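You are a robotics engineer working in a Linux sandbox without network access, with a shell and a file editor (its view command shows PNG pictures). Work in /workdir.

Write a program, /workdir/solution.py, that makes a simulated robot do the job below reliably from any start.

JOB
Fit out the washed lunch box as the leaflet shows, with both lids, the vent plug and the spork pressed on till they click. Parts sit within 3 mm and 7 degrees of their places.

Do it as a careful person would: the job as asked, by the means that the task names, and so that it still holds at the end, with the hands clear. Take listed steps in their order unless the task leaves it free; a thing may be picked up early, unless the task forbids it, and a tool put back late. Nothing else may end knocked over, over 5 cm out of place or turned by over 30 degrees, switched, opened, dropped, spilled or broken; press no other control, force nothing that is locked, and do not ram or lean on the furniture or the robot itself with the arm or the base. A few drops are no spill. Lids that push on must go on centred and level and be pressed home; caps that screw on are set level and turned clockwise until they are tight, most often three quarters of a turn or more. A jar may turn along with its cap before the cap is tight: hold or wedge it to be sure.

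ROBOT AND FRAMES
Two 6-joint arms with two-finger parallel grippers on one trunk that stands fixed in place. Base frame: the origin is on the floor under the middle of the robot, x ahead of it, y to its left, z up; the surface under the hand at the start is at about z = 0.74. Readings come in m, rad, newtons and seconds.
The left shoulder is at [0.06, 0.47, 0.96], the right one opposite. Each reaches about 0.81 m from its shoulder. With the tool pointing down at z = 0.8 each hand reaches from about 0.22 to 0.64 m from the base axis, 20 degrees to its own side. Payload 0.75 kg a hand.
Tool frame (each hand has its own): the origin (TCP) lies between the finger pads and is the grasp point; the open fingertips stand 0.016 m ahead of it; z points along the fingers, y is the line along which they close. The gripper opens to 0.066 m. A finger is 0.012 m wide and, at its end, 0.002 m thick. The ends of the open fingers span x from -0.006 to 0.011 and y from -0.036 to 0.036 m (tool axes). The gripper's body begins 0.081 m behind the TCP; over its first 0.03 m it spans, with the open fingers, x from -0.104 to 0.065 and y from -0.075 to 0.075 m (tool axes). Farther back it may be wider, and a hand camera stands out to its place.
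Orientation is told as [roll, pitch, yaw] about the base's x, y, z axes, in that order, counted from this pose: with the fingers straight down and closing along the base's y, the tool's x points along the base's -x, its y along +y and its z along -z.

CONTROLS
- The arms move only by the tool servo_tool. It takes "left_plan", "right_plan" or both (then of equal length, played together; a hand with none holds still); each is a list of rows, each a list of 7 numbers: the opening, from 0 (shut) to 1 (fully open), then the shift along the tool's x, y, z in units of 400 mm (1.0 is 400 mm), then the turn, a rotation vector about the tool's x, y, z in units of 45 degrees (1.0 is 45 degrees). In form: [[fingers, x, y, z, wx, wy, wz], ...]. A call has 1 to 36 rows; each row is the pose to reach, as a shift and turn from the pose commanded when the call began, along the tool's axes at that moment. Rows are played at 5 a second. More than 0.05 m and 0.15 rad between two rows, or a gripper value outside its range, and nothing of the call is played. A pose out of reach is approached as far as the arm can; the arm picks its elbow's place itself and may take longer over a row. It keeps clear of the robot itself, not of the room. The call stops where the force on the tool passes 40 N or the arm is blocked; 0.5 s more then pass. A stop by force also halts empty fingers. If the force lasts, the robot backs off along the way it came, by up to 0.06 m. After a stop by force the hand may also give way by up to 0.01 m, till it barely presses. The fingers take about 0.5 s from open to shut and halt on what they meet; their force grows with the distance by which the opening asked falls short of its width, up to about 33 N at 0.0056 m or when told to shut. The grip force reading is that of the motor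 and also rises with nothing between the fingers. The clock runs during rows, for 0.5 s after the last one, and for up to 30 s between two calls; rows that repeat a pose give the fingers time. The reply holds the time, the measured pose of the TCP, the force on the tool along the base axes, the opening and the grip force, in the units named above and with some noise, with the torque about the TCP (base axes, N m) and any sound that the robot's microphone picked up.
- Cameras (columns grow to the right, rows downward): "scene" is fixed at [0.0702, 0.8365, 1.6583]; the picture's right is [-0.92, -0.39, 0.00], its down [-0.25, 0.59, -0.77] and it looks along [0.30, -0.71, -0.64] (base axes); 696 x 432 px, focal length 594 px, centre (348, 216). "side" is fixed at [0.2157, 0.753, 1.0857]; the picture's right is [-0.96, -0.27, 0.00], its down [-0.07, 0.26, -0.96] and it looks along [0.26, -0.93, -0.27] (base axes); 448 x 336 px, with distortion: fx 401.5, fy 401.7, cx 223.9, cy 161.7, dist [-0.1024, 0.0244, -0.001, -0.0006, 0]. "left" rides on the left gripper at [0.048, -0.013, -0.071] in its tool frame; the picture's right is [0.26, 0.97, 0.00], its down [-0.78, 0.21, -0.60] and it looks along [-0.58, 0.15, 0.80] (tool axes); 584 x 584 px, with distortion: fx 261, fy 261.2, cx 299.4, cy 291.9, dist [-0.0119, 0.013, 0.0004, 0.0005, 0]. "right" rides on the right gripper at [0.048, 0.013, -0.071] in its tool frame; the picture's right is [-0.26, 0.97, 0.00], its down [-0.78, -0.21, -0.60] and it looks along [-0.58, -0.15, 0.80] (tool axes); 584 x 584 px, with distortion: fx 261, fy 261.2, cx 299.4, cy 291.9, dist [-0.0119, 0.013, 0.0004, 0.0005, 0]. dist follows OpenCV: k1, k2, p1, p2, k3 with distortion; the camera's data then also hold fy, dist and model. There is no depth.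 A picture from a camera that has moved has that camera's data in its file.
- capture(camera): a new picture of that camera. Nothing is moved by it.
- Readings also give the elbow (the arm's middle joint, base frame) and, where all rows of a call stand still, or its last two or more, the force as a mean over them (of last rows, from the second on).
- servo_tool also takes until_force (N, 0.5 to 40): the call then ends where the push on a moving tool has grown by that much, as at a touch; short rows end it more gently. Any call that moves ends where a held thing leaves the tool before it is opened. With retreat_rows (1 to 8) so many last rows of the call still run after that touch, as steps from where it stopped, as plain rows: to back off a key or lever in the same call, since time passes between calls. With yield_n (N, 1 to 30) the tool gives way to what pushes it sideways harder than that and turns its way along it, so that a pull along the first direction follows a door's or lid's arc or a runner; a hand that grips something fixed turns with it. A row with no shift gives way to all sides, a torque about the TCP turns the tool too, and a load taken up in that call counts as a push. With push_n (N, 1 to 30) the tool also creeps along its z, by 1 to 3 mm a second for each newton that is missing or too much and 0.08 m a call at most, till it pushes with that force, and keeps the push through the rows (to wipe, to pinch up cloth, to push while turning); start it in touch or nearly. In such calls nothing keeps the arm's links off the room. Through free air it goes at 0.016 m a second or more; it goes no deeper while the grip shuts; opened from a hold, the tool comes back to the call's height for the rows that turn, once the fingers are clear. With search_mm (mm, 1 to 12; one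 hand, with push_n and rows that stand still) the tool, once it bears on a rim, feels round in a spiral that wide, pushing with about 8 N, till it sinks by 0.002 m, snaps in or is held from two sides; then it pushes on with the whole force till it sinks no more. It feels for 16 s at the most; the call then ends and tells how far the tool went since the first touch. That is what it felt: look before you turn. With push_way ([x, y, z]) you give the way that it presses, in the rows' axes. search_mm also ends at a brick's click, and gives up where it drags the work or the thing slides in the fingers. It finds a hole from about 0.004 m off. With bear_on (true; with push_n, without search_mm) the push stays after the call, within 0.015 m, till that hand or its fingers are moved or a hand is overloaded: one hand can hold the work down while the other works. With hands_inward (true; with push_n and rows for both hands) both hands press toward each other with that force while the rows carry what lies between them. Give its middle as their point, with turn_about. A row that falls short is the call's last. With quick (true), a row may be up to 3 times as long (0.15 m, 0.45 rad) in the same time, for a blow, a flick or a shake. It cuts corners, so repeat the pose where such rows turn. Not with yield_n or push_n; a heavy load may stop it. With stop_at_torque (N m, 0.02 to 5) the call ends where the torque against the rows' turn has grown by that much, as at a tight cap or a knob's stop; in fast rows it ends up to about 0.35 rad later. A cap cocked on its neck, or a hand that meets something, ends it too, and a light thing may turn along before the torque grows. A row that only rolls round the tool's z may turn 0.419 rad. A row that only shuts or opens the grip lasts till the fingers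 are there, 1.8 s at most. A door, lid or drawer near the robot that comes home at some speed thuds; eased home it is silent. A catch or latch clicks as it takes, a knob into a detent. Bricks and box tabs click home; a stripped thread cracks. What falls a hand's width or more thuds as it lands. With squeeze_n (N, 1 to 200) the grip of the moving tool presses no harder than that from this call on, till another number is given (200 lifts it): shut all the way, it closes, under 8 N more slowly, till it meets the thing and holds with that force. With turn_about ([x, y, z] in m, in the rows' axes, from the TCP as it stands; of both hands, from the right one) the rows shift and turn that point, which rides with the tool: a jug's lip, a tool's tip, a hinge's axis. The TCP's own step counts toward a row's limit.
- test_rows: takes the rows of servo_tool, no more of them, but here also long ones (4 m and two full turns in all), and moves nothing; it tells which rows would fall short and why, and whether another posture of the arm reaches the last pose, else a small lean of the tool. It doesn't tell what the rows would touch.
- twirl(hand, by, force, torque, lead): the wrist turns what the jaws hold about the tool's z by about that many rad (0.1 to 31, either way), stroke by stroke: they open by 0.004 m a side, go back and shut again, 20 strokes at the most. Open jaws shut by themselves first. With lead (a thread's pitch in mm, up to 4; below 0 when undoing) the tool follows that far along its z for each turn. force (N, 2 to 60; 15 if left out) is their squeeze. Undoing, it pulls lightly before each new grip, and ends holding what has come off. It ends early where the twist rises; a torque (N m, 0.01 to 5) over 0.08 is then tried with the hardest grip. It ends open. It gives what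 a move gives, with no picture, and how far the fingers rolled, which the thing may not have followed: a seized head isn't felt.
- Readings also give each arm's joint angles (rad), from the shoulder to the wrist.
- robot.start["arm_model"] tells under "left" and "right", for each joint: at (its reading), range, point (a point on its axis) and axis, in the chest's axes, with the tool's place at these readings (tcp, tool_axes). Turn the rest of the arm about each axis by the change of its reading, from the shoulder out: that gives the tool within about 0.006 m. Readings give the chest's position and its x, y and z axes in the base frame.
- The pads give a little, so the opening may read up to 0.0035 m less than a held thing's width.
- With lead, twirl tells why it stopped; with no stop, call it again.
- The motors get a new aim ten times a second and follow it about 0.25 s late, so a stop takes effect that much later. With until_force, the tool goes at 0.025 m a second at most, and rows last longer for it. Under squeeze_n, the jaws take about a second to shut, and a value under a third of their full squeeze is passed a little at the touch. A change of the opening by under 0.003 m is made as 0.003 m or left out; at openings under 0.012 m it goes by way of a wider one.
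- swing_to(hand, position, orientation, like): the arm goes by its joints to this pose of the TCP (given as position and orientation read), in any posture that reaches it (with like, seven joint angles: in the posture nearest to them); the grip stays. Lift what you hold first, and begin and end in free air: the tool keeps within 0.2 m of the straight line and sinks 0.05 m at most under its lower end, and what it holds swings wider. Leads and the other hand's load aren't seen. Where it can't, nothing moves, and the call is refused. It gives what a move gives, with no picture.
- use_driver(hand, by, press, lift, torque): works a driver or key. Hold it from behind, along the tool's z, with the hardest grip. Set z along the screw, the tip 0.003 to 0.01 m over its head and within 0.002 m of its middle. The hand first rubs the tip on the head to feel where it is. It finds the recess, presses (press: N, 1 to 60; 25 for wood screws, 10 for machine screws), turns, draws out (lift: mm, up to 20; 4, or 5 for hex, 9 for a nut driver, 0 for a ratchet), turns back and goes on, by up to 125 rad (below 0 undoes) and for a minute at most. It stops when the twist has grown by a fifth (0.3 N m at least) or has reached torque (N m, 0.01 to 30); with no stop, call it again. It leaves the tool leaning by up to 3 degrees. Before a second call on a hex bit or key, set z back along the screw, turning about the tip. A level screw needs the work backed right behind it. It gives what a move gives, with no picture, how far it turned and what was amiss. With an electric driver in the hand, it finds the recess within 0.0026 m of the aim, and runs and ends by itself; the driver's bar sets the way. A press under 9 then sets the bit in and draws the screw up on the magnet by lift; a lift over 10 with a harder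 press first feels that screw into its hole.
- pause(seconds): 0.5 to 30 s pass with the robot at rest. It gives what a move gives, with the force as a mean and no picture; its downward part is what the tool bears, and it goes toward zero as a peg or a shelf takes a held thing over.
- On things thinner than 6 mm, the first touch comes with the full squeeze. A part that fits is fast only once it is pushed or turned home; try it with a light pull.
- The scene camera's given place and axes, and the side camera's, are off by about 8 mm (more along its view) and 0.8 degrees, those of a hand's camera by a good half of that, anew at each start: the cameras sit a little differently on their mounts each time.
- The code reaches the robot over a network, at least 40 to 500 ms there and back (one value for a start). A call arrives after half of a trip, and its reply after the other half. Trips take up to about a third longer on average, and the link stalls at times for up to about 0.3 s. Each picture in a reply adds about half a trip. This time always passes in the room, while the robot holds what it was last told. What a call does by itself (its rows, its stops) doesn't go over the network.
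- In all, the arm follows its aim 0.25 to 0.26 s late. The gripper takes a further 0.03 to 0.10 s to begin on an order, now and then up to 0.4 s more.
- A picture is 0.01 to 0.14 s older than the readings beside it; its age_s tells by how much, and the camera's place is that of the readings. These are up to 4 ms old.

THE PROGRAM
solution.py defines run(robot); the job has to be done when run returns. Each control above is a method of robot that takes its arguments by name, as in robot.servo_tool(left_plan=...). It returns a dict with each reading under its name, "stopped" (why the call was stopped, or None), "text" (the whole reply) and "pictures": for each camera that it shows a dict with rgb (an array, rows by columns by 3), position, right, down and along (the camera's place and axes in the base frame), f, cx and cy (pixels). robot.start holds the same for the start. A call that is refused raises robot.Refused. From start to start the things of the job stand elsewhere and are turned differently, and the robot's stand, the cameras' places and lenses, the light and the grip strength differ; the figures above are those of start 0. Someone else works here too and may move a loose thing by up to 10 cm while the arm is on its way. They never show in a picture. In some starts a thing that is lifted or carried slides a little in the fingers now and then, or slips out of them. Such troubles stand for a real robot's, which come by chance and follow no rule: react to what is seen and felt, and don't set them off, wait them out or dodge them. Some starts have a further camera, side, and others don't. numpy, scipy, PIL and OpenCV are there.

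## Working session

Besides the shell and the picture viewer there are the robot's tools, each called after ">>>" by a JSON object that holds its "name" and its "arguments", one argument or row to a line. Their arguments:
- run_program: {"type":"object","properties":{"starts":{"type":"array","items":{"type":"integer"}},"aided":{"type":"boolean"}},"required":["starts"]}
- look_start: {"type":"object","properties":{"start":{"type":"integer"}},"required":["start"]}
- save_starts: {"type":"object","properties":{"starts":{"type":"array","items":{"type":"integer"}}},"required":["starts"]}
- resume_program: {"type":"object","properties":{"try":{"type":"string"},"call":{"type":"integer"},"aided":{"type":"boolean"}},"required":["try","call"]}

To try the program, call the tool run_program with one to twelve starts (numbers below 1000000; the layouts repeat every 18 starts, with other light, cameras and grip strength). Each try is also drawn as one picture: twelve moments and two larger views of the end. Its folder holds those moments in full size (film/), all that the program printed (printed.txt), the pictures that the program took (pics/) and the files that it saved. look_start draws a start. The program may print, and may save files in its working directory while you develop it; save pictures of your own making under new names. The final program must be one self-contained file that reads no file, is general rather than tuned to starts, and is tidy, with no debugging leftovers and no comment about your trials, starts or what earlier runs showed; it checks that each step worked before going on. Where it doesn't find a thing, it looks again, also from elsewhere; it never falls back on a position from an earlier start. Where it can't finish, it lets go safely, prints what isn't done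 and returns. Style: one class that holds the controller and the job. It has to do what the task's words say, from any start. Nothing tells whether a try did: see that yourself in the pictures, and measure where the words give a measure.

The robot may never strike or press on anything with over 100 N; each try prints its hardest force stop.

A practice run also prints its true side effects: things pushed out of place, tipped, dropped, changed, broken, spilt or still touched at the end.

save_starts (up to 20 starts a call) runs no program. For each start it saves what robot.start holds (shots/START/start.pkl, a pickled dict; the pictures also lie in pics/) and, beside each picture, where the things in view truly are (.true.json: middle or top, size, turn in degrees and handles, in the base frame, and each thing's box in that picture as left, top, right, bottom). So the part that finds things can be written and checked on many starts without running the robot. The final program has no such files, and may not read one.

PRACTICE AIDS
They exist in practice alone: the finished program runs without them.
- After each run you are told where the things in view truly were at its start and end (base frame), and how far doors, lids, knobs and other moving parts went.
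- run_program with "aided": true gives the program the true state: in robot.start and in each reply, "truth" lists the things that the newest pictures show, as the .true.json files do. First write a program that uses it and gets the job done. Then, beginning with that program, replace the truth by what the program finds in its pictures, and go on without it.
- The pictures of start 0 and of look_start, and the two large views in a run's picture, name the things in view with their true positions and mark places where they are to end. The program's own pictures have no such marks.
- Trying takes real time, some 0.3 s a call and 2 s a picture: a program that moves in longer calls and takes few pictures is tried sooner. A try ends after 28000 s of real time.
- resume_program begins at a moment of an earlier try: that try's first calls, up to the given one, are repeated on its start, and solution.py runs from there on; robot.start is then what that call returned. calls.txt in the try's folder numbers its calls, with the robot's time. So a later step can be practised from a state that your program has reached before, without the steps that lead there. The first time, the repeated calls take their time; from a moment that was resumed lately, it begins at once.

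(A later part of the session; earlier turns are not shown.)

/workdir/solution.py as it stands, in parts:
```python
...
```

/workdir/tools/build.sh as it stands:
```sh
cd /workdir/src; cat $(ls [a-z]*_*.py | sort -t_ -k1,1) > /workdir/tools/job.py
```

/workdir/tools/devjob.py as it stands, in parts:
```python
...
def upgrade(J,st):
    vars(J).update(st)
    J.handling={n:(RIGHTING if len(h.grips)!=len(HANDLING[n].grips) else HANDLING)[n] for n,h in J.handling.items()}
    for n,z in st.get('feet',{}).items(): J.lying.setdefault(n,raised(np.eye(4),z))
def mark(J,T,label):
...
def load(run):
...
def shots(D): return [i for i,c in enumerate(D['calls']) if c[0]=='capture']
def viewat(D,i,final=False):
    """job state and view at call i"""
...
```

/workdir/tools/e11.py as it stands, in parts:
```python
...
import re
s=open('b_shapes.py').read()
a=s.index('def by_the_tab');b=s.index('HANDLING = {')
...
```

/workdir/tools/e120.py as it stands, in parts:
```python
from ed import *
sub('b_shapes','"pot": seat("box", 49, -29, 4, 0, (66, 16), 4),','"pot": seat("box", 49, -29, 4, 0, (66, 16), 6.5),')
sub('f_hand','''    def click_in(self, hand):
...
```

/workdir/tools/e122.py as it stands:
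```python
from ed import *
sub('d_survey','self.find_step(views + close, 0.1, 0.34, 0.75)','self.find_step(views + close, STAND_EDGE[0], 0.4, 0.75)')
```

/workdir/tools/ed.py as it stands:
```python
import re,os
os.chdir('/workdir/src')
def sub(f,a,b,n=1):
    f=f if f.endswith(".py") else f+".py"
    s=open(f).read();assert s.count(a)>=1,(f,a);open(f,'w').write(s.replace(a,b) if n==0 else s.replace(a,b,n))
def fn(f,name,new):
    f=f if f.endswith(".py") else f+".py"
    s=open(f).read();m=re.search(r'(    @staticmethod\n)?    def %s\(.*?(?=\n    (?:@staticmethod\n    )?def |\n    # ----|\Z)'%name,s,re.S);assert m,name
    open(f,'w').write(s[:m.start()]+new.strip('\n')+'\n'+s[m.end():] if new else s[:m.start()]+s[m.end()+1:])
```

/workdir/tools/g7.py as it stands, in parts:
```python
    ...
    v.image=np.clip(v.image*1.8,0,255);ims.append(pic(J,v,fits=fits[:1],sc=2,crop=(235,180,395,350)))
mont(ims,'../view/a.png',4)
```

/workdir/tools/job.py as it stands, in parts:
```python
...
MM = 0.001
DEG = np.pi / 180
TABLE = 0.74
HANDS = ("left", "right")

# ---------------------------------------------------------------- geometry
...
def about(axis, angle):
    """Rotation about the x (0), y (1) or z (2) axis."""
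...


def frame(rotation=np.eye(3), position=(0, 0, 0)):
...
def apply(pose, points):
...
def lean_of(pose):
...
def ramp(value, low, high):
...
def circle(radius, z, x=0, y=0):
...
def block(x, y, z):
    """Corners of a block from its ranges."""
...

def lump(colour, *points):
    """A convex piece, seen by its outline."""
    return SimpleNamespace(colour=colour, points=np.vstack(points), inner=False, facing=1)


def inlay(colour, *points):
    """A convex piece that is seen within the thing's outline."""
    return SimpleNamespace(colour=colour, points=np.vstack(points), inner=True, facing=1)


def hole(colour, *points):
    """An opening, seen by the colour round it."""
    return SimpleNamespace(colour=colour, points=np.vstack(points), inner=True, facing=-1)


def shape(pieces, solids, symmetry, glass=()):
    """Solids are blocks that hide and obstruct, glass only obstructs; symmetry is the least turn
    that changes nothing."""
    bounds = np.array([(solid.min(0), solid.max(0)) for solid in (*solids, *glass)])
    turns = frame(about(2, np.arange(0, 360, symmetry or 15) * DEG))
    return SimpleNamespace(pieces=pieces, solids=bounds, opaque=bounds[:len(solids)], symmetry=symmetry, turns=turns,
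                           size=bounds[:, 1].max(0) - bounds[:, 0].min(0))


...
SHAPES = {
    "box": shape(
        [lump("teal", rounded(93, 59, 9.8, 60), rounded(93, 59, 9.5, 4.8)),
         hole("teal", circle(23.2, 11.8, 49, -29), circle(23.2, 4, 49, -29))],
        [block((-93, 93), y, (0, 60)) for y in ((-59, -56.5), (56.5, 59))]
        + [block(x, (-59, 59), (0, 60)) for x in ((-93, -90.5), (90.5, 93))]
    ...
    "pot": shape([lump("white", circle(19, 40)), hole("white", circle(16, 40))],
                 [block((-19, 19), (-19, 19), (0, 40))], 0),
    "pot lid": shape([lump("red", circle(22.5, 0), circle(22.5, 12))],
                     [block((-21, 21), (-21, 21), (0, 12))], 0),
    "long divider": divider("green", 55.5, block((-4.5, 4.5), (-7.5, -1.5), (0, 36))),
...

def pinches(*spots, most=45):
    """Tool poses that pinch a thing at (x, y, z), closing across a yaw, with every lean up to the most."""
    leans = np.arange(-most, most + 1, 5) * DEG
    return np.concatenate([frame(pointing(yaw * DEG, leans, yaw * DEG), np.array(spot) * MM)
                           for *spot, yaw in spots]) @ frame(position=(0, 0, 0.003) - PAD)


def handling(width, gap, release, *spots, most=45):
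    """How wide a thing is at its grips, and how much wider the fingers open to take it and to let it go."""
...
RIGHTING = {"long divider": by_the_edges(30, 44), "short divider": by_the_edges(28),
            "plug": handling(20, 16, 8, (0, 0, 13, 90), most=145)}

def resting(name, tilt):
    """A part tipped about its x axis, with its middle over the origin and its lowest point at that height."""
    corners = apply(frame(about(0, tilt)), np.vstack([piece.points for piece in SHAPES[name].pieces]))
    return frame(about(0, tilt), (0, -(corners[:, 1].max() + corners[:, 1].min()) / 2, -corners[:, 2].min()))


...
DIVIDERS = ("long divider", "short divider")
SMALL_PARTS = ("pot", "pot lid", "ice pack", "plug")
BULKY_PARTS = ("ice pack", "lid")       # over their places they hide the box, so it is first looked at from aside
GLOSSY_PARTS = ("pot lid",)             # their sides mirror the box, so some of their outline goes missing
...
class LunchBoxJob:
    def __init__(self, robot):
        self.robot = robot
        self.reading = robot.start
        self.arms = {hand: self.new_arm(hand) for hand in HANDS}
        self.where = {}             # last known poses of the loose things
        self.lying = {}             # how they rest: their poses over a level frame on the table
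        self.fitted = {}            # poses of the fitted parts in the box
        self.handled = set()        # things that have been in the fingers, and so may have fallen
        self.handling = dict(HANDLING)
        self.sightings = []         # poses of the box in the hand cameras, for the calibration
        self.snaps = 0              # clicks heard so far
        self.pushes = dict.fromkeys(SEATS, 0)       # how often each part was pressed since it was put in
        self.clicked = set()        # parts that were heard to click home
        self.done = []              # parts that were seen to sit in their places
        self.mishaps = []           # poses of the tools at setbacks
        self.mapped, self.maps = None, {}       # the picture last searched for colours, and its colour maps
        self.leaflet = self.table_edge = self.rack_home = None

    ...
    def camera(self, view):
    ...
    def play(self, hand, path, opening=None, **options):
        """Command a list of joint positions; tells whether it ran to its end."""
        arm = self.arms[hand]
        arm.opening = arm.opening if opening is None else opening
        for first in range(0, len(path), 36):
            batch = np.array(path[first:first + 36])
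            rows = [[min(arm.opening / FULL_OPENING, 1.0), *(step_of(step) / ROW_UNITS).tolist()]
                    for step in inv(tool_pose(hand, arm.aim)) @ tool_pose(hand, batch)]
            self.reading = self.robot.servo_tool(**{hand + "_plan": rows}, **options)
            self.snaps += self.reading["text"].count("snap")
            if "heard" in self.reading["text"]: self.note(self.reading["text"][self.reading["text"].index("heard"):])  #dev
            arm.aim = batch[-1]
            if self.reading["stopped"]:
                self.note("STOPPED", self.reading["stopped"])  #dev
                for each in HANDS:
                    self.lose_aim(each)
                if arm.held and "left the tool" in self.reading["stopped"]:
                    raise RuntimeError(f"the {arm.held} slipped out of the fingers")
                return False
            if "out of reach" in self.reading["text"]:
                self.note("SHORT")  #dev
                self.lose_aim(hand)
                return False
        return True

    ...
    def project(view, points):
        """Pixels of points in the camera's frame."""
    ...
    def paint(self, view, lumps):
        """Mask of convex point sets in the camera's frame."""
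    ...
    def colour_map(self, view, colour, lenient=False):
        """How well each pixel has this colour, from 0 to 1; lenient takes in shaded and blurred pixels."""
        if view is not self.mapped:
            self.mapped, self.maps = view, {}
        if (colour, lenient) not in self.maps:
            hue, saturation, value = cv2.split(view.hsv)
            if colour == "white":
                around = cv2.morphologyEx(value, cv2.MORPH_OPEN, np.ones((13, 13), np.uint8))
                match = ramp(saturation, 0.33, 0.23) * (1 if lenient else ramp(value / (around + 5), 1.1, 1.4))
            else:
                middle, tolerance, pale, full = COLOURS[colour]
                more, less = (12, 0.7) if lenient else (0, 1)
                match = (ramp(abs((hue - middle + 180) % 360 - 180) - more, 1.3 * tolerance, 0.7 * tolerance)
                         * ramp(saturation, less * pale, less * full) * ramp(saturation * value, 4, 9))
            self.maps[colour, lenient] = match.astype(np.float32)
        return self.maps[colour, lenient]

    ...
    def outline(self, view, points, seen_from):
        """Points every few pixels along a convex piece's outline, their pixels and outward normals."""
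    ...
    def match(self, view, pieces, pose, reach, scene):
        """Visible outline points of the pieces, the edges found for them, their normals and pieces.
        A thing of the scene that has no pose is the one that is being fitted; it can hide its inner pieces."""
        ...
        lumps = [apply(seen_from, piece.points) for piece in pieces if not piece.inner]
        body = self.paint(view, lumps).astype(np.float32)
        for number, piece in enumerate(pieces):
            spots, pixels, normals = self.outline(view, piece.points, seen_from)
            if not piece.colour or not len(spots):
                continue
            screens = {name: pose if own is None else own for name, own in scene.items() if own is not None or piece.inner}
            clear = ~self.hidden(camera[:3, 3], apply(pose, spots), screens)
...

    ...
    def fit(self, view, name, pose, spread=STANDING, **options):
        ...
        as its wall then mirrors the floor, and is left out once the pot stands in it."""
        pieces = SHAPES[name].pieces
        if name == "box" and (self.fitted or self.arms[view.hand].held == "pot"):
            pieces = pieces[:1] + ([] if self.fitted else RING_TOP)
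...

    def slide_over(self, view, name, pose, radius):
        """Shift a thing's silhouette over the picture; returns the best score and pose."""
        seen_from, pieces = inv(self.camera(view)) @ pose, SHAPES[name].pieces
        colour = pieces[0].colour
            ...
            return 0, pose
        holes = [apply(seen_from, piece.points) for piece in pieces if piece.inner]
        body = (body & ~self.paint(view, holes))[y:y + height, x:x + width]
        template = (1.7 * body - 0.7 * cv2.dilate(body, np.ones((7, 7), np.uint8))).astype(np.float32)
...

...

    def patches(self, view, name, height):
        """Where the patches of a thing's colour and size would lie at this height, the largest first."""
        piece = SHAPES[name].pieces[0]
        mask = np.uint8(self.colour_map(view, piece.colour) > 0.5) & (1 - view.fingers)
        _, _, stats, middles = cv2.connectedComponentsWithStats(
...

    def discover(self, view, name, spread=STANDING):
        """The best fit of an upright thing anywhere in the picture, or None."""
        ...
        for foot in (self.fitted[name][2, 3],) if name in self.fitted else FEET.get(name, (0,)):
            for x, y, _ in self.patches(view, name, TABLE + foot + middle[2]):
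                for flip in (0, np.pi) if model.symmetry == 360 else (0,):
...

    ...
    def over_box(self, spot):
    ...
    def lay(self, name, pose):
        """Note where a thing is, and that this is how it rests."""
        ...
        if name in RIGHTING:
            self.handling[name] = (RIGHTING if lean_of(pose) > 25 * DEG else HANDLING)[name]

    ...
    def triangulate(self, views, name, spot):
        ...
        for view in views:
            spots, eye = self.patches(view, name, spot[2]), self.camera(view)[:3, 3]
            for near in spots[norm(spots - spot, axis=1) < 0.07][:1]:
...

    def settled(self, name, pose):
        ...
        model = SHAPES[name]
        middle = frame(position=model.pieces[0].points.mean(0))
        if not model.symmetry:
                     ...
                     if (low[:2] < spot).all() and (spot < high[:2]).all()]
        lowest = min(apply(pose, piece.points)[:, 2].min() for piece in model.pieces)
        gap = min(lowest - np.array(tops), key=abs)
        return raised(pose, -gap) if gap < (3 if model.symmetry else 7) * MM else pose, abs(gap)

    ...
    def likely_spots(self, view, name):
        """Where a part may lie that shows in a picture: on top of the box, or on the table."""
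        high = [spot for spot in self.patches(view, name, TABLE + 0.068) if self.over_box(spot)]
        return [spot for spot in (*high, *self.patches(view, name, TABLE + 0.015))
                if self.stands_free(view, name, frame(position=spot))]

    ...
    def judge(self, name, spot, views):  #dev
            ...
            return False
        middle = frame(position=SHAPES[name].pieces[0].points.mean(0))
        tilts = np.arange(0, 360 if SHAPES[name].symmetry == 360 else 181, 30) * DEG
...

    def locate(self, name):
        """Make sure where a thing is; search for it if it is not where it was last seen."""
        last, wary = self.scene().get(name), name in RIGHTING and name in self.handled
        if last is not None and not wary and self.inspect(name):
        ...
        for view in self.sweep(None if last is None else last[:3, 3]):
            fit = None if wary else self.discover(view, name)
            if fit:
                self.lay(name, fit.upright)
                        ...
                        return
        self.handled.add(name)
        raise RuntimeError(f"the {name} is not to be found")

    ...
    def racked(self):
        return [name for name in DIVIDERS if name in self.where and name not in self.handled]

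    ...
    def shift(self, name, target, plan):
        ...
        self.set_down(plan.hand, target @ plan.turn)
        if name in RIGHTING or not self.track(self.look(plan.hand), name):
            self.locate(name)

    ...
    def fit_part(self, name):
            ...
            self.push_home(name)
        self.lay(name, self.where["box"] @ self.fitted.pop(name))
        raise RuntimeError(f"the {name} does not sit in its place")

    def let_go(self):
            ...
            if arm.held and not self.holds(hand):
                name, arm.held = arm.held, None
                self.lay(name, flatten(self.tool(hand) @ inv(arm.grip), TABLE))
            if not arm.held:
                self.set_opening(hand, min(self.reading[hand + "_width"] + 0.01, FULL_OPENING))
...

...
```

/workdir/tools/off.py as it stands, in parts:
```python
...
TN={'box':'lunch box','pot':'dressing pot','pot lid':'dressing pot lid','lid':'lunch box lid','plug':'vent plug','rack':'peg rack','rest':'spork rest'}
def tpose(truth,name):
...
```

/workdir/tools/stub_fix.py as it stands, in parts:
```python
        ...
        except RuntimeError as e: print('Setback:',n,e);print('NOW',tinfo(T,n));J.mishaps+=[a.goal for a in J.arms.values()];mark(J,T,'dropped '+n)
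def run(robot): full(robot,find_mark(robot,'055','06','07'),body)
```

>>> {"name": "resume_program", "arguments": {
  "try": "055_start6",
  "call": 166,
  "aided": true
}}

```text
start 6: the program ran to its end; ended at 276 s after 15 calls; force stops 0; side effects: none; picture: runs/065_start6/film.png
truly, at the start (base frame, m): lunch box middle [0.543, -0.138, 0.77], turned -93.0 degrees; dressing pot middle [0.378, -0.136, 0.76], turned -16.0 degrees; long divider middle [0.471, 0.063, 0.774], turned -77.0 degrees; short divider middle [0.431, 0.054, 0.774], turned -77.0 degrees; ice pack middle [0.499, 0.191, 0.751], turned -76.0 degrees; dressing pot lid middle [0.34, 0.125, 0.746], turned 79.0 degrees; lunch box lid middle [0.503, -0.37, 0.757], turned -64.0 degrees; vent plug middle [0.278, -0.292, 0.75], turned -103.0 degrees; spork middle [0.364, -0.382, 0.757], turned -94.0 degrees; peg rack middle [0.452, 0.058, 0.755], turned -77.0 degrees; spork rest middle [0.364, -0.377, 0.746], turned -94.0 degrees
truly, at the end (base frame, m): lunch box middle [0.33, -0.017, 0.77], turned 90.0 degrees; dressing pot middle [0.358, -0.25, 0.759], turned -17.0 degrees; long divider middle [0.471, 0.063, 0.774], turned -77.0 degrees; short divider middle [0.431, 0.054, 0.774], turned -77.0 degrees; ice pack middle [0.499, 0.191, 0.751], turned -76.0 degrees; dressing pot lid middle [0.34, 0.125, 0.746], turned 79.0 degrees; lunch box lid middle [0.503, -0.37, 0.757], turned -64.0 degrees; vent plug middle [0.278, -0.292, 0.75], turned -103.0 degrees; spork middle [0.364, -0.382, 0.757], turned -94.0 degrees; spork rest middle [0.364, -0.377, 0.746], turned -94.0 degrees; juice jug middle [0.37, 0.456, 0.774], turned -90.0 degrees; dust cover middle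 [0.545, 0.475, 0.778], turned -90.0 degrees; juicer motor base middle [0.48, 0.675, 0.779], turned -90.0 degrees; peg rack middle [0.452, 0.058, 0.755], turned -77.0 degrees; leaflet middle [0.783, -0.199, 0.873], turned -85.0 degrees; drive spindle middle [0.365, 0.83, 0.788], turned -90.0 degrees
```

>>> {"name": "resume_program", "arguments": {
  "try": "055_start12",
  "call": 105,
  "aided": true
}}

```text
start 12: the program ran to its end; ended at 206 s after 15 calls; force stops 0; side effects: none; picture: runs/066_start12/film.png
truly, at the start (base frame, m): lunch box middle [0.422, -0.107, 0.77], turned 175.0 degrees; dressing pot middle [0.558, 0.024, 0.76], turned 113.0 degrees; long divider middle [0.456, 0.06, 0.774], turned -90.0 degrees; short divider middle [0.415, 0.059, 0.774], turned -90.0 degrees; ice pack middle [0.475, 0.194, 0.751], turned -23.0 degrees; dressing pot lid middle [0.336, 0.211, 0.746], turned -113.0 degrees; lunch box lid middle [0.627, -0.385, 0.757], turned 146.0 degrees; vent plug middle [0.308, -0.269, 0.75], turned -108.0 degrees; spork middle [0.414, -0.262, 0.757], turned -67.0 degrees; peg rack middle [0.437, 0.06, 0.755], turned -90.0 degrees; spork rest middle [0.412, -0.257, 0.746], turned -67.0 degrees; leaflet middle [0.785, -0.013, 0.873], turned -99.0 degrees
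truly, at the end (base frame, m): lunch box middle [0.318, 0.036, 0.77], turned -91.0 degrees; dressing pot middle [0.576, 0.002, 0.759], turned 82.0 degrees; long divider middle [0.456, 0.06, 0.774], turned -90.0 degrees; short divider middle [0.415, 0.059, 0.774], turned -90.0 degrees; ice pack middle [0.475, 0.194, 0.751], turned -23.0 degrees; dressing pot lid middle [0.336, 0.211, 0.746], turned -113.0 degrees; lunch box lid middle [0.627, -0.385, 0.757], turned 146.0 degrees; vent plug middle [0.308, -0.269, 0.75], turned -108.0 degrees; spork middle [0.414, -0.262, 0.757], turned -67.0 degrees; peg rack middle [0.437, 0.06, 0.755], turned -90.0 degrees; leaflet middle [0.785, -0.013, 0.873], turned -99.0 degrees; spork rest middle [0.412, -0.257, 0.746], turned -67.0 degrees
```

```bash
cd /workdir/tools; cat > c3.py <<'E'
"""c3.py size scale thing RUN... crops round the true place in the last six captures"""
from devjob import *
size,sc,n=int(sys.argv[1]),float(sys.argv[2]),sys.argv[3].replace('_',' ');ims=[]
for r in sys.argv[4:]:
    D=load(r)
    for i in shots(D)[-6:]:
        J,v,tr=viewat(D,i);t=[t for t in tr if t['name']==TN.get(n,n)]
        x,y=J.project(v,apply(inv(J.camera(v)),np.array([t[0]['centre']])))[0].astype(int) if t else (292,292)
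        im=np.pad(np.clip(v.image,0,255).astype(np.uint8),((size,size),(size,size),(0,0)))[y+size//2:y+size//2+size,x+size//2:x+size//2+size]
        im=cv2.resize(im[...,::-1].copy(),None,fx=sc,fy=sc,interpolation=cv2.INTER_CUBIC);cv2.putText(im,f"{r[:3]} {i+1}",(4,14),0,.45,(0,255,255),1);ims.append(im)
cv2.imwrite('../view/a.png',np.vstack([np.hstack(ims[i:i+6]) for i in range(0,len(ims),6)]))
E
python c3.py 140 1.5 pot 063 064 065 066
```

```text
(no output)
```

View /workdir/view/a.png

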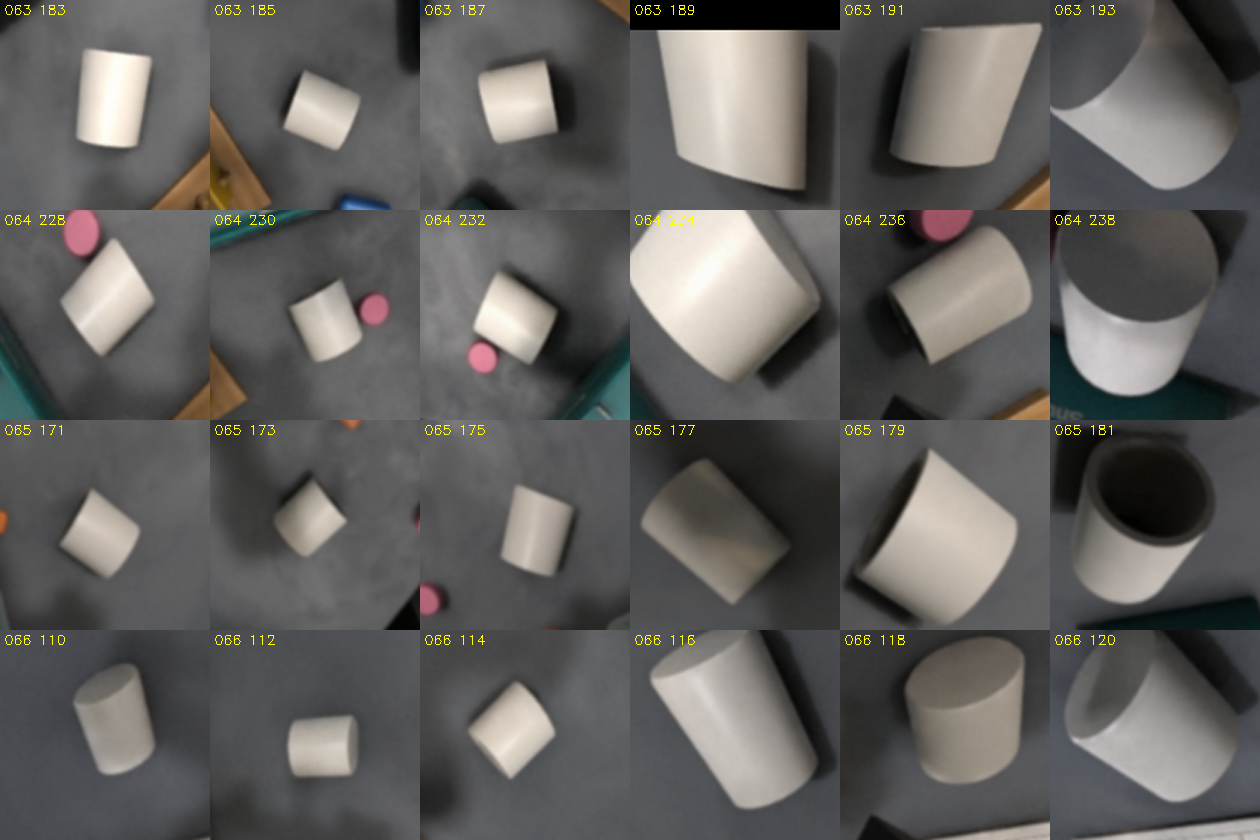

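```bash
cd /workdir; n=0; for d in runs/0[2-6]*; do f=$d/full.txt; [ -f $f ] || f=$d/printed.txt; grep -q "The lunch box is fitted\|Given up" $f 2>/dev/null && n=$((n+1)); done; echo runs $n; for d in runs/0[2-6]*; do f=$d/full.txt; [ -f $f ] || f=$d/printed.txt; grep -h "^Setback" $f 2>/dev/null | sed "s#^#$(basename $d) #"; done > /tmp/sb.txt; grep "slipped" /tmp/sb.txt | sed 's/Setback: the //; s/ slipped out of the fingers//' | tr '\n' ';'; echo; cut -d' ' -f2- /tmp/sb.txt | sort | uniq -c | sort -rn | head -24
```

```text
runs 77
021_start2 lid;021_start5 long divider;027_start3 lid;027_start4 box;027_start4 ice pack;028_start11 plug;028_start11 plug;028_start15 short divider;047_start42 pot;047_start42 lid;047_start46 lid;056_start4 Setback: plug the plug;058_start51 ice pack;058_start51 lid;058_start54 box;058_start54 lid;058_start59 box;
     60 Setback dropped on purpose
     21 Setback: the box is not where it was
      9 Setback: the left arm was held up on its way
      8 Setback: the plug does not sit in its place
      7 Setback: the plug has not clicked
      7 Setback: the lid is out of reach
      7 Setback: the fingers do not get down beside the pot lid
      6 Setback: the long divider does not go into its place
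      6 Setback: the lid slipped out of the fingers
      5 Setback: the lid lies askew in the fingers
      5 Setback: the ice pack does not lie as expected
      5 Setback: the box is not to be found
      4 Setback: the pot lid does not line up with its place
      4 Setback: the pot lid does not lie as expected
      4 Setback: the fingers did not close on the spork
      4 Setback: the box does not lie as expected
      3 Setback: the plug lies askew in the fingers
      3 Setback: the fingers do not get down beside the box
      3 Setback: the box slipped out of the fingers
      3 Setback: long divider there is no way to move the long divider
      3 Setback: long divider the long divider does not stay upright
      2 Setback: the plug slipped out of the fingers
      2 Setback: the plug is not to be found
      2 Setback: the plug does not lie as expected
```

>>> {"name": "resume_program", "arguments": {
  "try": "055_start0",
  "call": 200,
  "aided": true
}}

```text
start 0: the program ran to its end; ended at 423 s after 15 calls; force stops 0; side effects: none; picture: runs/067_start0/film.png
truly, at the start (base frame, m): lunch box middle [0.516, -0.016, 0.77], turned 173.0 degrees; dressing pot middle [0.368, 0.209, 0.76], turned 2.0 degrees; long divider middle [0.586, 0.152, 0.774], turned -70.0 degrees; short divider middle [0.547, 0.138, 0.774], turned -70.0 degrees; ice pack middle [0.449, 0.242, 0.751], turned -24.0 degrees; dressing pot lid middle [0.331, 0.022, 0.746], turned 104.0 degrees; lunch box lid middle [0.523, -0.385, 0.757], turned 26.0 degrees; vent plug middle [0.507, -0.121, 0.75], turned -131.0 degrees; spork middle [0.313, -0.211, 0.757], turned -102.0 degrees; spork rest middle [0.314, -0.206, 0.746], turned -102.0 degrees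; peg rack middle [0.568, 0.145, 0.755], turned -70.0 degrees
truly, at the end (base frame, m): lunch box middle [0.329, 0.022, 0.77], turned 90.0 degrees; dressing pot middle [0.456, 0.127, 0.759], turned 57.0 degrees; long divider middle [0.586, 0.152, 0.774], turned -70.0 degrees; short divider middle [0.547, 0.138, 0.774], turned -70.0 degrees; ice pack middle [0.449, 0.242, 0.751], turned -24.0 degrees; dressing pot lid middle [0.335, 0.319, 0.746], turned 128.0 degrees; lunch box lid middle [0.523, -0.385, 0.757], turned 26.0 degrees; vent plug middle [0.507, -0.121, 0.75], turned -131.0 degrees; spork middle [0.313, -0.211, 0.757], turned -102.0 degrees; peg rack middle [0.568, 0.145, 0.755], turned -70.0 degrees; spork rest middle [0.314, -0.206, 0.746], turned -102.0 degrees
```

>>> {"name": "resume_program", "arguments": {
  "try": "055_start6",
  "call": 210,
  "aided": true
}}

```text
start 6: the program ran to its end; ended at 330 s after 15 calls; force stops 0; side effects: none; picture: runs/068_start6/film.png
truly, at the start (base frame, m): lunch box middle [0.543, -0.138, 0.77], turned -93.0 degrees; dressing pot middle [0.378, -0.136, 0.76], turned -16.0 degrees; long divider middle [0.471, 0.063, 0.774], turned -77.0 degrees; short divider middle [0.431, 0.054, 0.774], turned -77.0 degrees; ice pack middle [0.499, 0.191, 0.751], turned -76.0 degrees; dressing pot lid middle [0.34, 0.125, 0.746], turned 79.0 degrees; lunch box lid middle [0.503, -0.37, 0.757], turned -64.0 degrees; vent plug middle [0.278, -0.292, 0.75], turned -103.0 degrees; spork middle [0.364, -0.382, 0.757], turned -94.0 degrees; peg rack middle [0.452, 0.058, 0.755], turned -77.0 degrees; spork rest middle [0.364, -0.377, 0.746], turned -94.0 degrees
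truly, at the end (base frame, m): lunch box middle [0.33, -0.018, 0.77], turned 90.0 degrees; dressing pot middle [0.358, -0.25, 0.759], turned -17.0 degrees; long divider middle [0.471, 0.063, 0.774], turned -77.0 degrees; short divider middle [0.431, 0.054, 0.774], turned -77.0 degrees; ice pack middle [0.499, 0.191, 0.751], turned -76.0 degrees; dressing pot lid middle [0.372, 0.103, 0.746], turned 6.0 degrees; lunch box lid middle [0.503, -0.37, 0.757], turned -64.0 degrees; vent plug middle [0.278, -0.292, 0.75], turned -103.0 degrees; spork middle [0.364, -0.382, 0.757], turned -94.0 degrees; peg rack middle [0.452, 0.058, 0.755], turned -77.0 degrees; spork rest middle [0.364, -0.377, 0.746], turned -94.0 degrees
```

```bash
cd /workdir/tools; python c3.py 160 1.3 pot_lid 067 068
```

```text
(no output)
```

View /workdir/view/a.png

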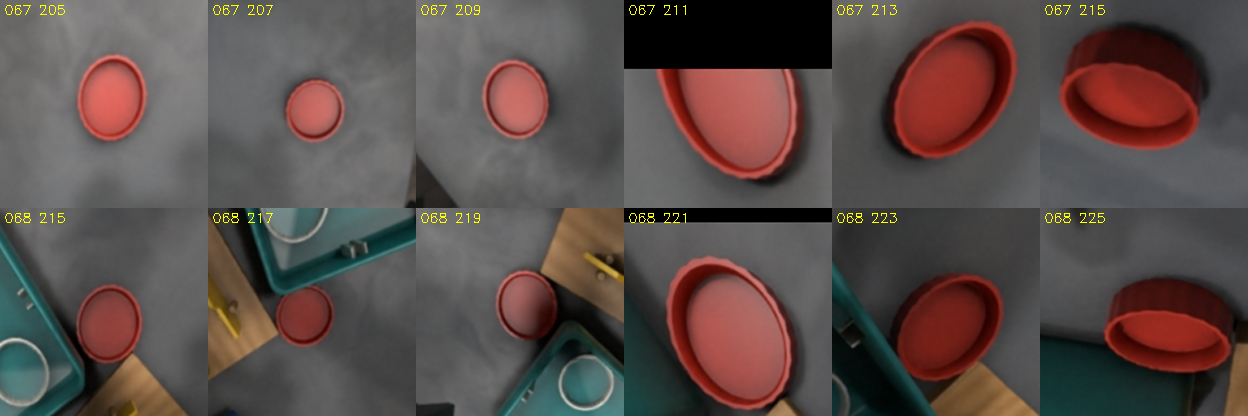

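```bash
cd /workdir; cp -r src src_ctx13; grep -n "handled\|\.pieces\|RIGHTING" src/*.py | cut -c1-150 | grep -v "^src/a_head" | awk -F: '{printf "%s:%s ",$1,$2}' | sed 's#src/##g'; cat > tools/e125.py <<'E'
from ed import *
sub('b_shapes' if 'def lump' in open('b_shapes.py').read() else 'a_head','''def lump(colour, *points):
    """A convex piece, seen by its outline."""
    return SimpleNamespace(colour=colour, points=np.vstack(points), inner=False, facing=1)


def inlay(colour, *points):
    """A convex piece that is seen within the thing's outline."""
    return SimpleNamespace(colour=colour, points=np.vstack(points), inner=True, facing=1)


def hole(colour, *points):
    """An opening, seen by the colour round it."""
    return SimpleNamespace(colour=colour, points=np.vstack(points), inner=True, facing=-1)


def shape(pieces, solids, symmetry, glass=()):
    """Solids are blocks that hide and obstruct, glass only obstructs; symmetry is the least turn
    that changes nothing."""
''','''def lump(colour, *points):
    """A convex piece, seen by its outline."""
    return SimpleNamespace(colour=colour, points=np.vstack(points), inner=False, facing=1, opens=0)


def inlay(colour, *points):
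    """A convex piece that is seen within the thing's outline."""
    return SimpleNamespace(colour=colour, points=np.vstack(points), inner=True, facing=1, opens=0)


def hole(colour, *points, opens=0):
    """An opening, seen by the colour round it; a cup's shows only from the way along z that it opens."""
    return SimpleNamespace(colour=colour, points=np.vstack(points), inner=True, facing=-1, opens=opens)


def shape(pieces, solids, symmetry, glass=(), fallen=None):
    """Solids are blocks that hide and obstruct, glass only obstructs; symmetry is the least turn
    that changes nothing. A thing may show other pieces when it has fallen over."""
''')
F='b_shapes' if 'def lump' in open('b_shapes.py').read() else 'a_head'
sub(F,'''    return SimpleNamespace(pieces=pieces, solids=bounds, opaque=bounds[:len(solids)], symmetry=symmetry, turns=turns,
                           size=bounds[:, 1].max(0) - bounds[:, 0].min(0))''','''    return SimpleNamespace(pieces=pieces, fallen=fallen or pieces, solids=bounds, opaque=bounds[:len(solids)],
                           symmetry=symmetry, turns=turns, size=bounds[:, 1].max(0) - bounds[:, 0].min(0))''')
import glob
def anyf(a,b,n=1):
    f=[f for f in sorted(glob.glob('*.py')) if a in open(f).read()];assert len(f)==1,(a,f);sub(f[0],a,b,n)
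anyf('''                 [block((-19, 19), (-19, 19), (0, 40))], 0),''','''                 [block((-19, 19), (-19, 19), (0, 40))], 0,
                 fallen=[lump("bright", circle(19, 0), circle(19, 40)), hole("bright", circle(16, 40), opens=1)]),''')
anyf('''                     [block((-21, 21), (-21, 21), (0, 12))], 0),''','''                     [block((-21, 21), (-21, 21), (0, 12))], 0,
                     fallen=[lump("red", circle(22.5, 0), circle(22.5, 12)), hole("bright", circle(19.7, 0), opens=-1)]),''')
anyf('''

def pinches(''','''

def pieces_of(name, pose):
    return SHAPES[name].fallen if lean_of(pose) > FALLEN else SHAPES[name].pieces


def pinches(''')
anyf('''HANDS = ("left", "right")
''','''FALLEN = 25 * DEG       # a part that leans more has fallen over
HANDS = ("left", "right")
''')
anyf('''            "plug": handling(20, 16, 8, (0, 0, 13, 90), most=145)}''','''            "pot": handling(38, 16, 8, (0, 0, 20, 90), most=145),
            "pot lid": handling(45, 14, 8, (0, 0, 6, 90), most=180),
            "plug": handling(20, 16, 8, (0, 0, 13, 90), most=145)}''')
anyf('''for piece in SHAPES[name].pieces]))
    return frame(about(0, tilt)''','''for piece in SHAPES[name].fallen]))
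    return frame(about(0, tilt)''')
anyf('''BULKY_PARTS =''','''TIPPY_PARTS = (*DIVIDERS, "plug")       # they may fall over whenever they are let go
BULKY_PARTS =''')
# core
sub('c_core','''        self.handled = set()        # things that have been in the fingers, and so may have fallen''','''        self.shaken = set()         # things that may have fallen over''')
sub('c_core','''            else:
                middle, tolerance''','''            elif colour == "bright":
                around = cv2.medianBlur(np.uint8(np.minimum(value, 255)), 201)
                match = ramp(saturation, 0.33, 0.23) * ramp(value / (around + 5.0), 1.15, 1.5)
            else:
                middle, tolerance''')
sub('c_core','''if colour == "white":
                slope =''','''if colour in ("white", "bright"):
                slope =''')
sub('c_core','''        body = self.paint(view, lumps).astype(np.float32)
        for number, piece in enumerate(pieces):
            spots, pixels, normals = self.outline(view, piece.points, seen_from)
            if not piece.colour or not len(spots):
                continue''','''        body = self.paint(view, lumps).astype(np.float32)
        for number, piece in enumerate(pieces):
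            spots, pixels, normals = self.outline(view, piece.points, seen_from)
            sight = inv(seen_from)[:3, 3] - piece.points.mean(0)
            if not piece.colour or not len(spots) or (piece.opens and piece.opens * sight[2] < 0.25 * norm(sight)):
                continue''')
sub('c_core','''        pieces = SHAPES[name].pieces
        if name == "box"''','''        pieces = pieces_of(name, pose)
        if name == "box"''')
sub('c_core','''seen_from, pieces = inv(self.camera(view)) @ pose, SHAPES[name].pieces''','''seen_from, pieces = inv(self.camera(view)) @ pose, pieces_of(name, pose)''')
sub('c_core','''for piece in pieces if piece.inner]
        body = (body''','''for piece in pieces if piece.inner and not piece.opens]
        body = (body''')
# survey
sub('d_survey','''    def patches(self, view, name, height):
        """Where the patches of a thing's colour and size would lie at this height, the largest first."""
        piece = SHAPES[name].pieces[0]
''','''    def patches(self, view, piece, height):
        """Where the patches of a piece's colour and size would lie at this height, the largest first."""
''')
sub('d_survey','self.patches(view, name, TABLE + foot','self.patches(view, model.pieces[0], TABLE + foot')
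sub('d_survey','self.patches(view, name, spot[2])','self.patches(view, SHAPES[name].fallen[0], spot[2])')
sub('d_survey','''        high = [spot for spot in self.patches(view, name, TABLE + 0.068) if self.over_box(spot)]
        return [spot for spot in (*high, *self.patches(view, name, TABLE + 0.015))''','''        piece = SHAPES[name].fallen[0]
        high = [spot for spot in self.patches(view, piece, TABLE + 0.068) if self.over_box(spot)]
        return [spot for spot in (*high, *self.patches(view, piece, TABLE + 0.015))''')
sub('d_survey','lean_of(pose) > 25 * DEG','lean_of(pose) > FALLEN')
sub('d_survey','middle = frame(position=model.pieces[0].points.mean(0))','middle = frame(position=model.fallen[0].points.mean(0))')
sub('d_survey','for piece in model.pieces)\n        gap','for piece in model.fallen)\n        gap')
sub('d_survey','middle = frame(position=SHAPES[name].pieces[0].points.mean(0))','middle = frame(position=SHAPES[name].fallen[0].points.mean(0))')
sub('d_survey','name in RIGHTING and name in self.handled','name in RIGHTING and name in self.shaken')
sub('d_survey','''            fit = None if wary else self.discover(view, name)
''','''            fit = None if wary and name != "pot" else self.discover(view, name)
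''')
sub('d_survey','self.handled.add(name)','self.shaken.add(name)')
sub('e_plan','name not in self.handled','name not in self.shaken')
sub('f_hand','''        self.handled.add(name)
        goal = self.straddle''','''        if name in TIPPY_PARTS:
            self.shaken.add(name)
        goal = self.straddle''')
sub('f_hand','self.handled.add(name)','self.shaken.add(name)')
sub('f_hand','''        if name in RIGHTING or not self.track''','''        if name in self.shaken or not self.track''')
sub('g_job','''                name, arm.held = arm.held, None
''','''                name, arm.held = arm.held, None
                self.shaken.add(name)
''')
sub('g_job','''        self.lay(name, self.where["box"] @ self.fitted.pop(name))
''','''        self.shaken.add(name)
        self.lay(name, self.where["box"] @ self.fitted.pop(name))
''')
E
cd tools; python e125.py && sh build.sh; grep -n "handled" job.py; python - <<'E'
s=open('/workdir/tools/devjob.py').read()
s=s.replace("    vars(J).update(st)\n","    vars(J).update(st)\n    if 'handled' in st and 'shaken' not in st: J.shaken=set(st['handled'])&set(TIPPY_PARTS)\n")
open('/workdir/tools/devjob.py','w').write(s)
E
cat > j1.py <<'E'
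from devjob import *
import time
n=sys.argv[1].replace('_',' ')
for r in sys.argv[2:]:
    D=load(r);I=shots(D)[-6:];V=[viewat(D,i) for i in I];J=V[-1][0];J.robot=SimpleNamespace(calls=[]);J.inspect=lambda n:True;views=[v[1] for v in V]
    tr={t['name']:t for v in V for t in v[2]};t=tr[TN.get(n,n)];G=J.where['box']@inv(tpose([tr['lunch box']],'box')) if 'lunch box' in tr else np.eye(4)
    c=apply(G,np.array([t['centre']]))[0];print(r,'true',c/MM,t['yaw'],t['tilt'])
    print('  spots',[[((s-c)[:2]/MM).round().tolist() for s in J.likely_spots(v,n)] for v in views[:3]],'discover',[bool(J.discover(v,n)) for v in views[:3]])
    t0=time.time();ok=J.judge(n,c+(.004,-.004,-.004),views[3:]);P=J.where[n];print('  ',ok,apply(P,SHAPES[n].fallen[0].points.mean(0)[None])[0]/MM-c/MM,'axis',P[:3,2].round(2),round(time.time()-t0))
E
python j1.py pot 063 064 065 066 | cut -c1-260; python j1.py pot_lid 067 068 | cut -c1-260
```

```text
b_shapes.py:45 b_shapes.py:84 b_shapes.py:90 c_core.py:10 c_core.py:418 c_core.py:425 d_survey.py:6 d_survey.py:20 d_survey.py:176 d_survey.py:177 d_survey.py:180 d_survey.py:228 d_survey.py:240 d_survey.py:270 d_survey.py:296 d_survey.py:311 e_plan.py:283 f_hand.py:23 f_hand.py:103 f_hand.py:137 f_hand.py:143 f_hand.py:168 f_hand.py:374 f_hand.py:386 063 true [452.1 129.9 757.3] 57.0 90
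  spots [[[2.0, 2.0]], [[1.0, 3.0], [-173.0, 140.0], [-190.0, 17.0]], [[1.0, 2.0]]] discover [False, False, False]
[0] study pot [454.6 130.9 768.5] [(202, 90, 90, 0, [0.5, 0.96, 0.75]), (201, 90, 90, 0, [0.49, 0.96, 0.75]), (197, 89, 90, 0, [0.44, 0.96, 0.58]), (11, 47, 47, 2, [0.14, 0.15, 0.19])]
   True [-0.2 -0.3  1.7] axis [ 0.8 -0.5  0. ] 2
064 true [433.7  86.8 758.2] -169.0 90
  spots [[[-2.0, 3.0], [139.0, 173.0]], [[-2.0, 6.0], [-121.0, 139.0]], [[-2.0, 4.0], [-113.0, -32.0], [78.0, -428.0]]] discover [False, False, False]
[0] study pot [430.6  88.3 771.9] [(217, 89, 90, 1, [0.55, 0.87, 0.94]), (25, 165, 165, 1, [0.11, 0.39, 0.34]), (24, 160, 160, 5, [0.28, 0.39, 0.23]), (18, 53, 53, 3, [0.23, 0.28, 0.11])]
   True [-2.5  0.4  0.8] axis [ 0.2 -1.   0. ] 2
065 true [ 365.5 -254.1  758.8] -17.0 90
  spots [[[-1.0, 4.0]], [[-5.0, 3.0], [-164.0, -199.0]], [[-3.0, 1.0], [-106.0, 71.0]]] discover [False, False, False]
[0] study pot [ 365.1 -252.9  776.5] [(22, 58, 58, 1, [0.17, 0.34, 0.13]), (14, 150, 150, 6, [0.11, 0.38, 0.08]), (13, 117, 117, 2, [0.17, 0.32, 0.2]), (10, 153, 153, 5, [0.1, 0.28, 0.12])]
   False [-3.4  2.3  1.2] axis [0. 0. 1.] 2
066 true [571.   10.5 758.7] 82.0 90
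  spots [[[6.0, -2.0]], [[3.0, -0.0]], [[2.0, -1.0], [-64.0, 90.0]]] discover [True, False, False]
[0] study pot [568.9  10.8 766. ] [(296, 90, 90, 1, [0.95, 0.96, 0.93]), (295, 90, 90, 1, [0.94, 0.95, 0.93]), (288, 89, 90, 0, [0.94, 0.72, 0.74]), (41, 127, 127, 3, [0.5, 0.11, 0.33])]
   True [-0.8 -3.6  0.3] axis [ 1.  -0.1  0. ] 2
067 true [330.6 321.7 745.6] 128.0 180
  spots [[[1.0, 2.0]], [[5.0, -1.0]], [[7.0, 1.0]]] discover [True, True, True]
[0] study pot lid [333.7 323.1 745.7] [(336, 180, 180, 1, [0.88, 0.84, 0.7]), (327, 179, 180, 1, [0.93, 0.84, 0.64]), (248, 1, 0, 0, [0.95, 0.88, 0.95]), (246, 1, 0, 0, [0.95, 0.87, 0.95])]
   True [0.1 0.5 0.4] axis [ 0.  0. -1.] 2
068 true [379.   99.9 746.1] 6.0 180
  spots [[[-0.0, 1.0]], [[-0.0, 1.0]], [[4.0, -4.0]]] discover [True, True, True]
[0] study pot lid [379.5 101.  750.1] [(347, 179, 180, 4, [0.84, 0.91, 0.74]), (344, 179, 180, 4, [0.84, 0.91, 0.73]), (239, 0, 0, 3, [0.84, 0.98, 0.96]), (236, 0, 0, 3, [0.83, 0.98, 0.96])]
   True [ 1.9 -0.7 -0.1] axis [ 0. -0. -1.] 2
```

```bash
cd /workdir/tools; cat > e126.py <<'E'
from ed import *
sub('d_survey','''        middle = frame(position=SHAPES[name].fallen[0].points.mean(0))
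''','''        if SHAPES[name].fallen[0].colour == "bright":       # only its upper side is lit
            centre[2] -= 0.3 * SHAPES[name].size[0]
        middle = frame(position=SHAPES[name].fallen[0].points.mean(0))
''')
E
python e126.py; sh build.sh; python j1.py pot 063 064 065 066 | grep -v spots | cut -c1-150; cp stub_fix.py ../solution.py; sed -i "s/'055','06','07'/'055','069','07','08'/" stub_fix.py ../solution.py
```

```text
063 true [452.1 129.9 757.3] 57.0 90
[0] study pot [454.6 130.9 757.1] [(208, 91, 90, 1, [0.47, 0.96, 0.79]), (200, 90, 90, 0, [0.48, 0.96, 0.75]), (184, 88, 90, 1, [0.44, 0.96, 0.55]), (
   True [ 0.1 -0.7  1.7] axis [ 0.8 -0.6  0. ] 2
064 true [433.7  86.8 758.2] -169.0 90
[0] study pot [430.6  88.3 760.5] [(201, 90, 90, 1, [0.54, 0.86, 0.93]), (189, 91, 90, 1, [0.55, 0.86, 0.89]), (106, 86, 90, 1, [0.54, 0.85, 0.3]), (3
   True [-2.5  0.3  0.8] axis [ 0.2 -1.   0. ] 2
065 true [ 365.5 -254.1  758.8] -17.0 90
[0] study pot [ 365.1 -252.9  765.1] [(111, 90, 90, 1, [0.49, 0.63, 0.54]), (64, 86, 90, 2, [0.15, 0.73, 0.27]), (39, 92, 90, 3, [0.43, 0.47, 0.19]), 
   False [-3.4  2.3  1.2] axis [0. 0. 1.] 2
066 true [571.   10.5 758.7] 82.0 90
[0] study pot [568.9  10.8 754.6] [(288, 89, 90, 0, [0.95, 0.72, 0.72]), (287, 90, 90, 1, [0.94, 0.94, 0.91]), (285, 90, 90, 1, [0.94, 0.94, 0.9]), (3
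   True [-1.3 -2.8  0.3] axis [-1.   0.1  0. ] 2
```

>>> {"name": "resume_program", "arguments": {
  "try": "055_start6",
  "call": 166,
  "aided": true
}}

```text
start 6: the program ran to its end; ended at 1374 s after 568 calls; force stops 2, the hardest at 40 N; side effects: juicer jug is still touched; picture: runs/069_start6/film.png
truly, at the start (base frame, m): lunch box middle [0.543, -0.138, 0.77], turned -93.0 degrees; dressing pot middle [0.378, -0.136, 0.76], turned -16.0 degrees; long divider middle [0.471, 0.063, 0.774], turned -77.0 degrees; short divider middle [0.431, 0.054, 0.774], turned -77.0 degrees; ice pack middle [0.499, 0.191, 0.751], turned -76.0 degrees; dressing pot lid middle [0.34, 0.125, 0.746], turned 79.0 degrees; lunch box lid middle [0.503, -0.37, 0.757], turned -64.0 degrees; vent plug middle [0.278, -0.292, 0.75], turned -103.0 degrees; spork middle [0.364, -0.382, 0.757], turned -94.0 degrees; peg rack middle [0.452, 0.058, 0.755], turned -77.0 degrees; spork rest middle [0.364, -0.377, 0.746], turned -94.0 degrees
truly, at the end (base frame, m): lunch box middle [0.33, -0.017, 0.77], turned 90.0 degrees; dressing pot middle [0.576, -0.153, 0.76], turned -159.0 degrees; long divider middle [0.471, 0.063, 0.774], turned -77.0 degrees; short divider middle [0.431, 0.054, 0.774], turned -77.0 degrees; ice pack middle [0.499, 0.191, 0.751], turned -76.0 degrees; dressing pot lid middle [0.34, 0.125, 0.746], turned 79.0 degrees; lunch box lid middle [0.503, -0.37, 0.757], turned -64.0 degrees; vent plug middle [0.278, -0.292, 0.75], turned -103.0 degrees; spork middle [0.364, -0.382, 0.757], turned -94.0 degrees; juice jug middle [0.371, 0.466, 0.775], turned -116.0 degrees; dust cover middle [0.545, 0.475, 0.778], turned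 -90.0 degrees; juicer motor base middle [0.48, 0.675, 0.779], turned -90.0 degrees; spork rest middle [0.364, -0.377, 0.746], turned -94.0 degrees; peg rack middle [0.452, 0.058, 0.755], turned -77.0 degrees; leaflet middle [0.775, 0.677, 0.873], turned -88.0 degrees
Setback: pot the right arm was held up on its way
Setback: pot the left arm was held up on its way
Setback: pot the left arm was held up on its way
```

>>> {"name": "resume_program", "arguments": {
  "try": "055_start12",
  "call": 105,
  "aided": true
}}

```text
start 12: the program ran to its end; ended at 379 s after 146 calls; force stops 0; side effects: none; picture: runs/070_start12/film.png
truly, at the start (base frame, m): lunch box middle [0.422, -0.107, 0.77], turned 175.0 degrees; dressing pot middle [0.558, 0.024, 0.76], turned 113.0 degrees; long divider middle [0.456, 0.06, 0.774], turned -90.0 degrees; short divider middle [0.415, 0.059, 0.774], turned -90.0 degrees; ice pack middle [0.475, 0.194, 0.751], turned -23.0 degrees; dressing pot lid middle [0.336, 0.211, 0.746], turned -113.0 degrees; lunch box lid middle [0.627, -0.385, 0.757], turned 146.0 degrees; vent plug middle [0.308, -0.269, 0.75], turned -108.0 degrees; spork middle [0.414, -0.262, 0.757], turned -67.0 degrees; peg rack middle [0.437, 0.06, 0.755], turned -90.0 degrees; spork rest middle [0.412, -0.257, 0.746], turned -67.0 degrees; leaflet middle [0.785, -0.013, 0.873], turned -99.0 degrees
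truly, at the end (base frame, m): lunch box middle [0.319, 0.034, 0.77], turned -91.0 degrees; dressing pot middle [0.29, -0.015, 0.764], turned -19.0 degrees; long divider middle [0.456, 0.06, 0.774], turned -90.0 degrees; short divider middle [0.415, 0.059, 0.774], turned -90.0 degrees; ice pack middle [0.475, 0.194, 0.751], turned -23.0 degrees; dressing pot lid middle [0.336, 0.211, 0.746], turned -113.0 degrees; lunch box lid middle [0.627, -0.385, 0.757], turned 146.0 degrees; vent plug middle [0.308, -0.269, 0.75], turned -108.0 degrees; spork middle [0.414, -0.262, 0.757], turned -67.0 degrees; peg rack middle [0.437, 0.06, 0.755], turned -90.0 degrees; spork rest middle [0.412, -0.257, 0.746], turned -67.0 degrees
```

>>> {"name": "resume_program", "arguments": {
  "try": "055_start0",
  "call": 200,
  "aided": true
}}

```text
start 0: the program ran to its end; ended at 588 s after 98 calls; force stops 0; side effects: none; picture: runs/071_start0/film.png
truly, at the start (base frame, m): lunch box middle [0.516, -0.016, 0.77], turned 173.0 degrees; dressing pot middle [0.368, 0.209, 0.76], turned 2.0 degrees; long divider middle [0.586, 0.152, 0.774], turned -70.0 degrees; short divider middle [0.547, 0.138, 0.774], turned -70.0 degrees; ice pack middle [0.449, 0.242, 0.751], turned -24.0 degrees; dressing pot lid middle [0.331, 0.022, 0.746], turned 104.0 degrees; lunch box lid middle [0.523, -0.385, 0.757], turned 26.0 degrees; vent plug middle [0.507, -0.121, 0.75], turned -131.0 degrees; spork middle [0.313, -0.211, 0.757], turned -102.0 degrees; spork rest middle [0.314, -0.206, 0.746], turned -102.0 degrees; peg rack middle [0.568, 0.145, 0.755], turned -70.0 degrees
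truly, at the end (base frame, m): lunch box middle [0.329, 0.022, 0.77], turned 90.0 degrees; dressing pot middle [0.456, 0.127, 0.759], turned 57.0 degrees; long divider middle [0.586, 0.152, 0.774], turned -70.0 degrees; short divider middle [0.547, 0.138, 0.774], turned -70.0 degrees; ice pack middle [0.449, 0.242, 0.751], turned -24.0 degrees; dressing pot lid middle [0.484, 0.02, 0.746], turned 165.0 degrees; lunch box lid middle [0.523, -0.385, 0.757], turned 26.0 degrees; vent plug middle [0.507, -0.121, 0.75], turned -131.0 degrees; spork middle [0.313, -0.211, 0.757], turned -102.0 degrees; peg rack middle [0.568, 0.145, 0.755], turned -70.0 degrees; spork rest middle [0.314, -0.206, 0.746], turned -102.0 degrees; leaflet middle [0.789, -0.174, 0.873], turned -97.0 degrees
```

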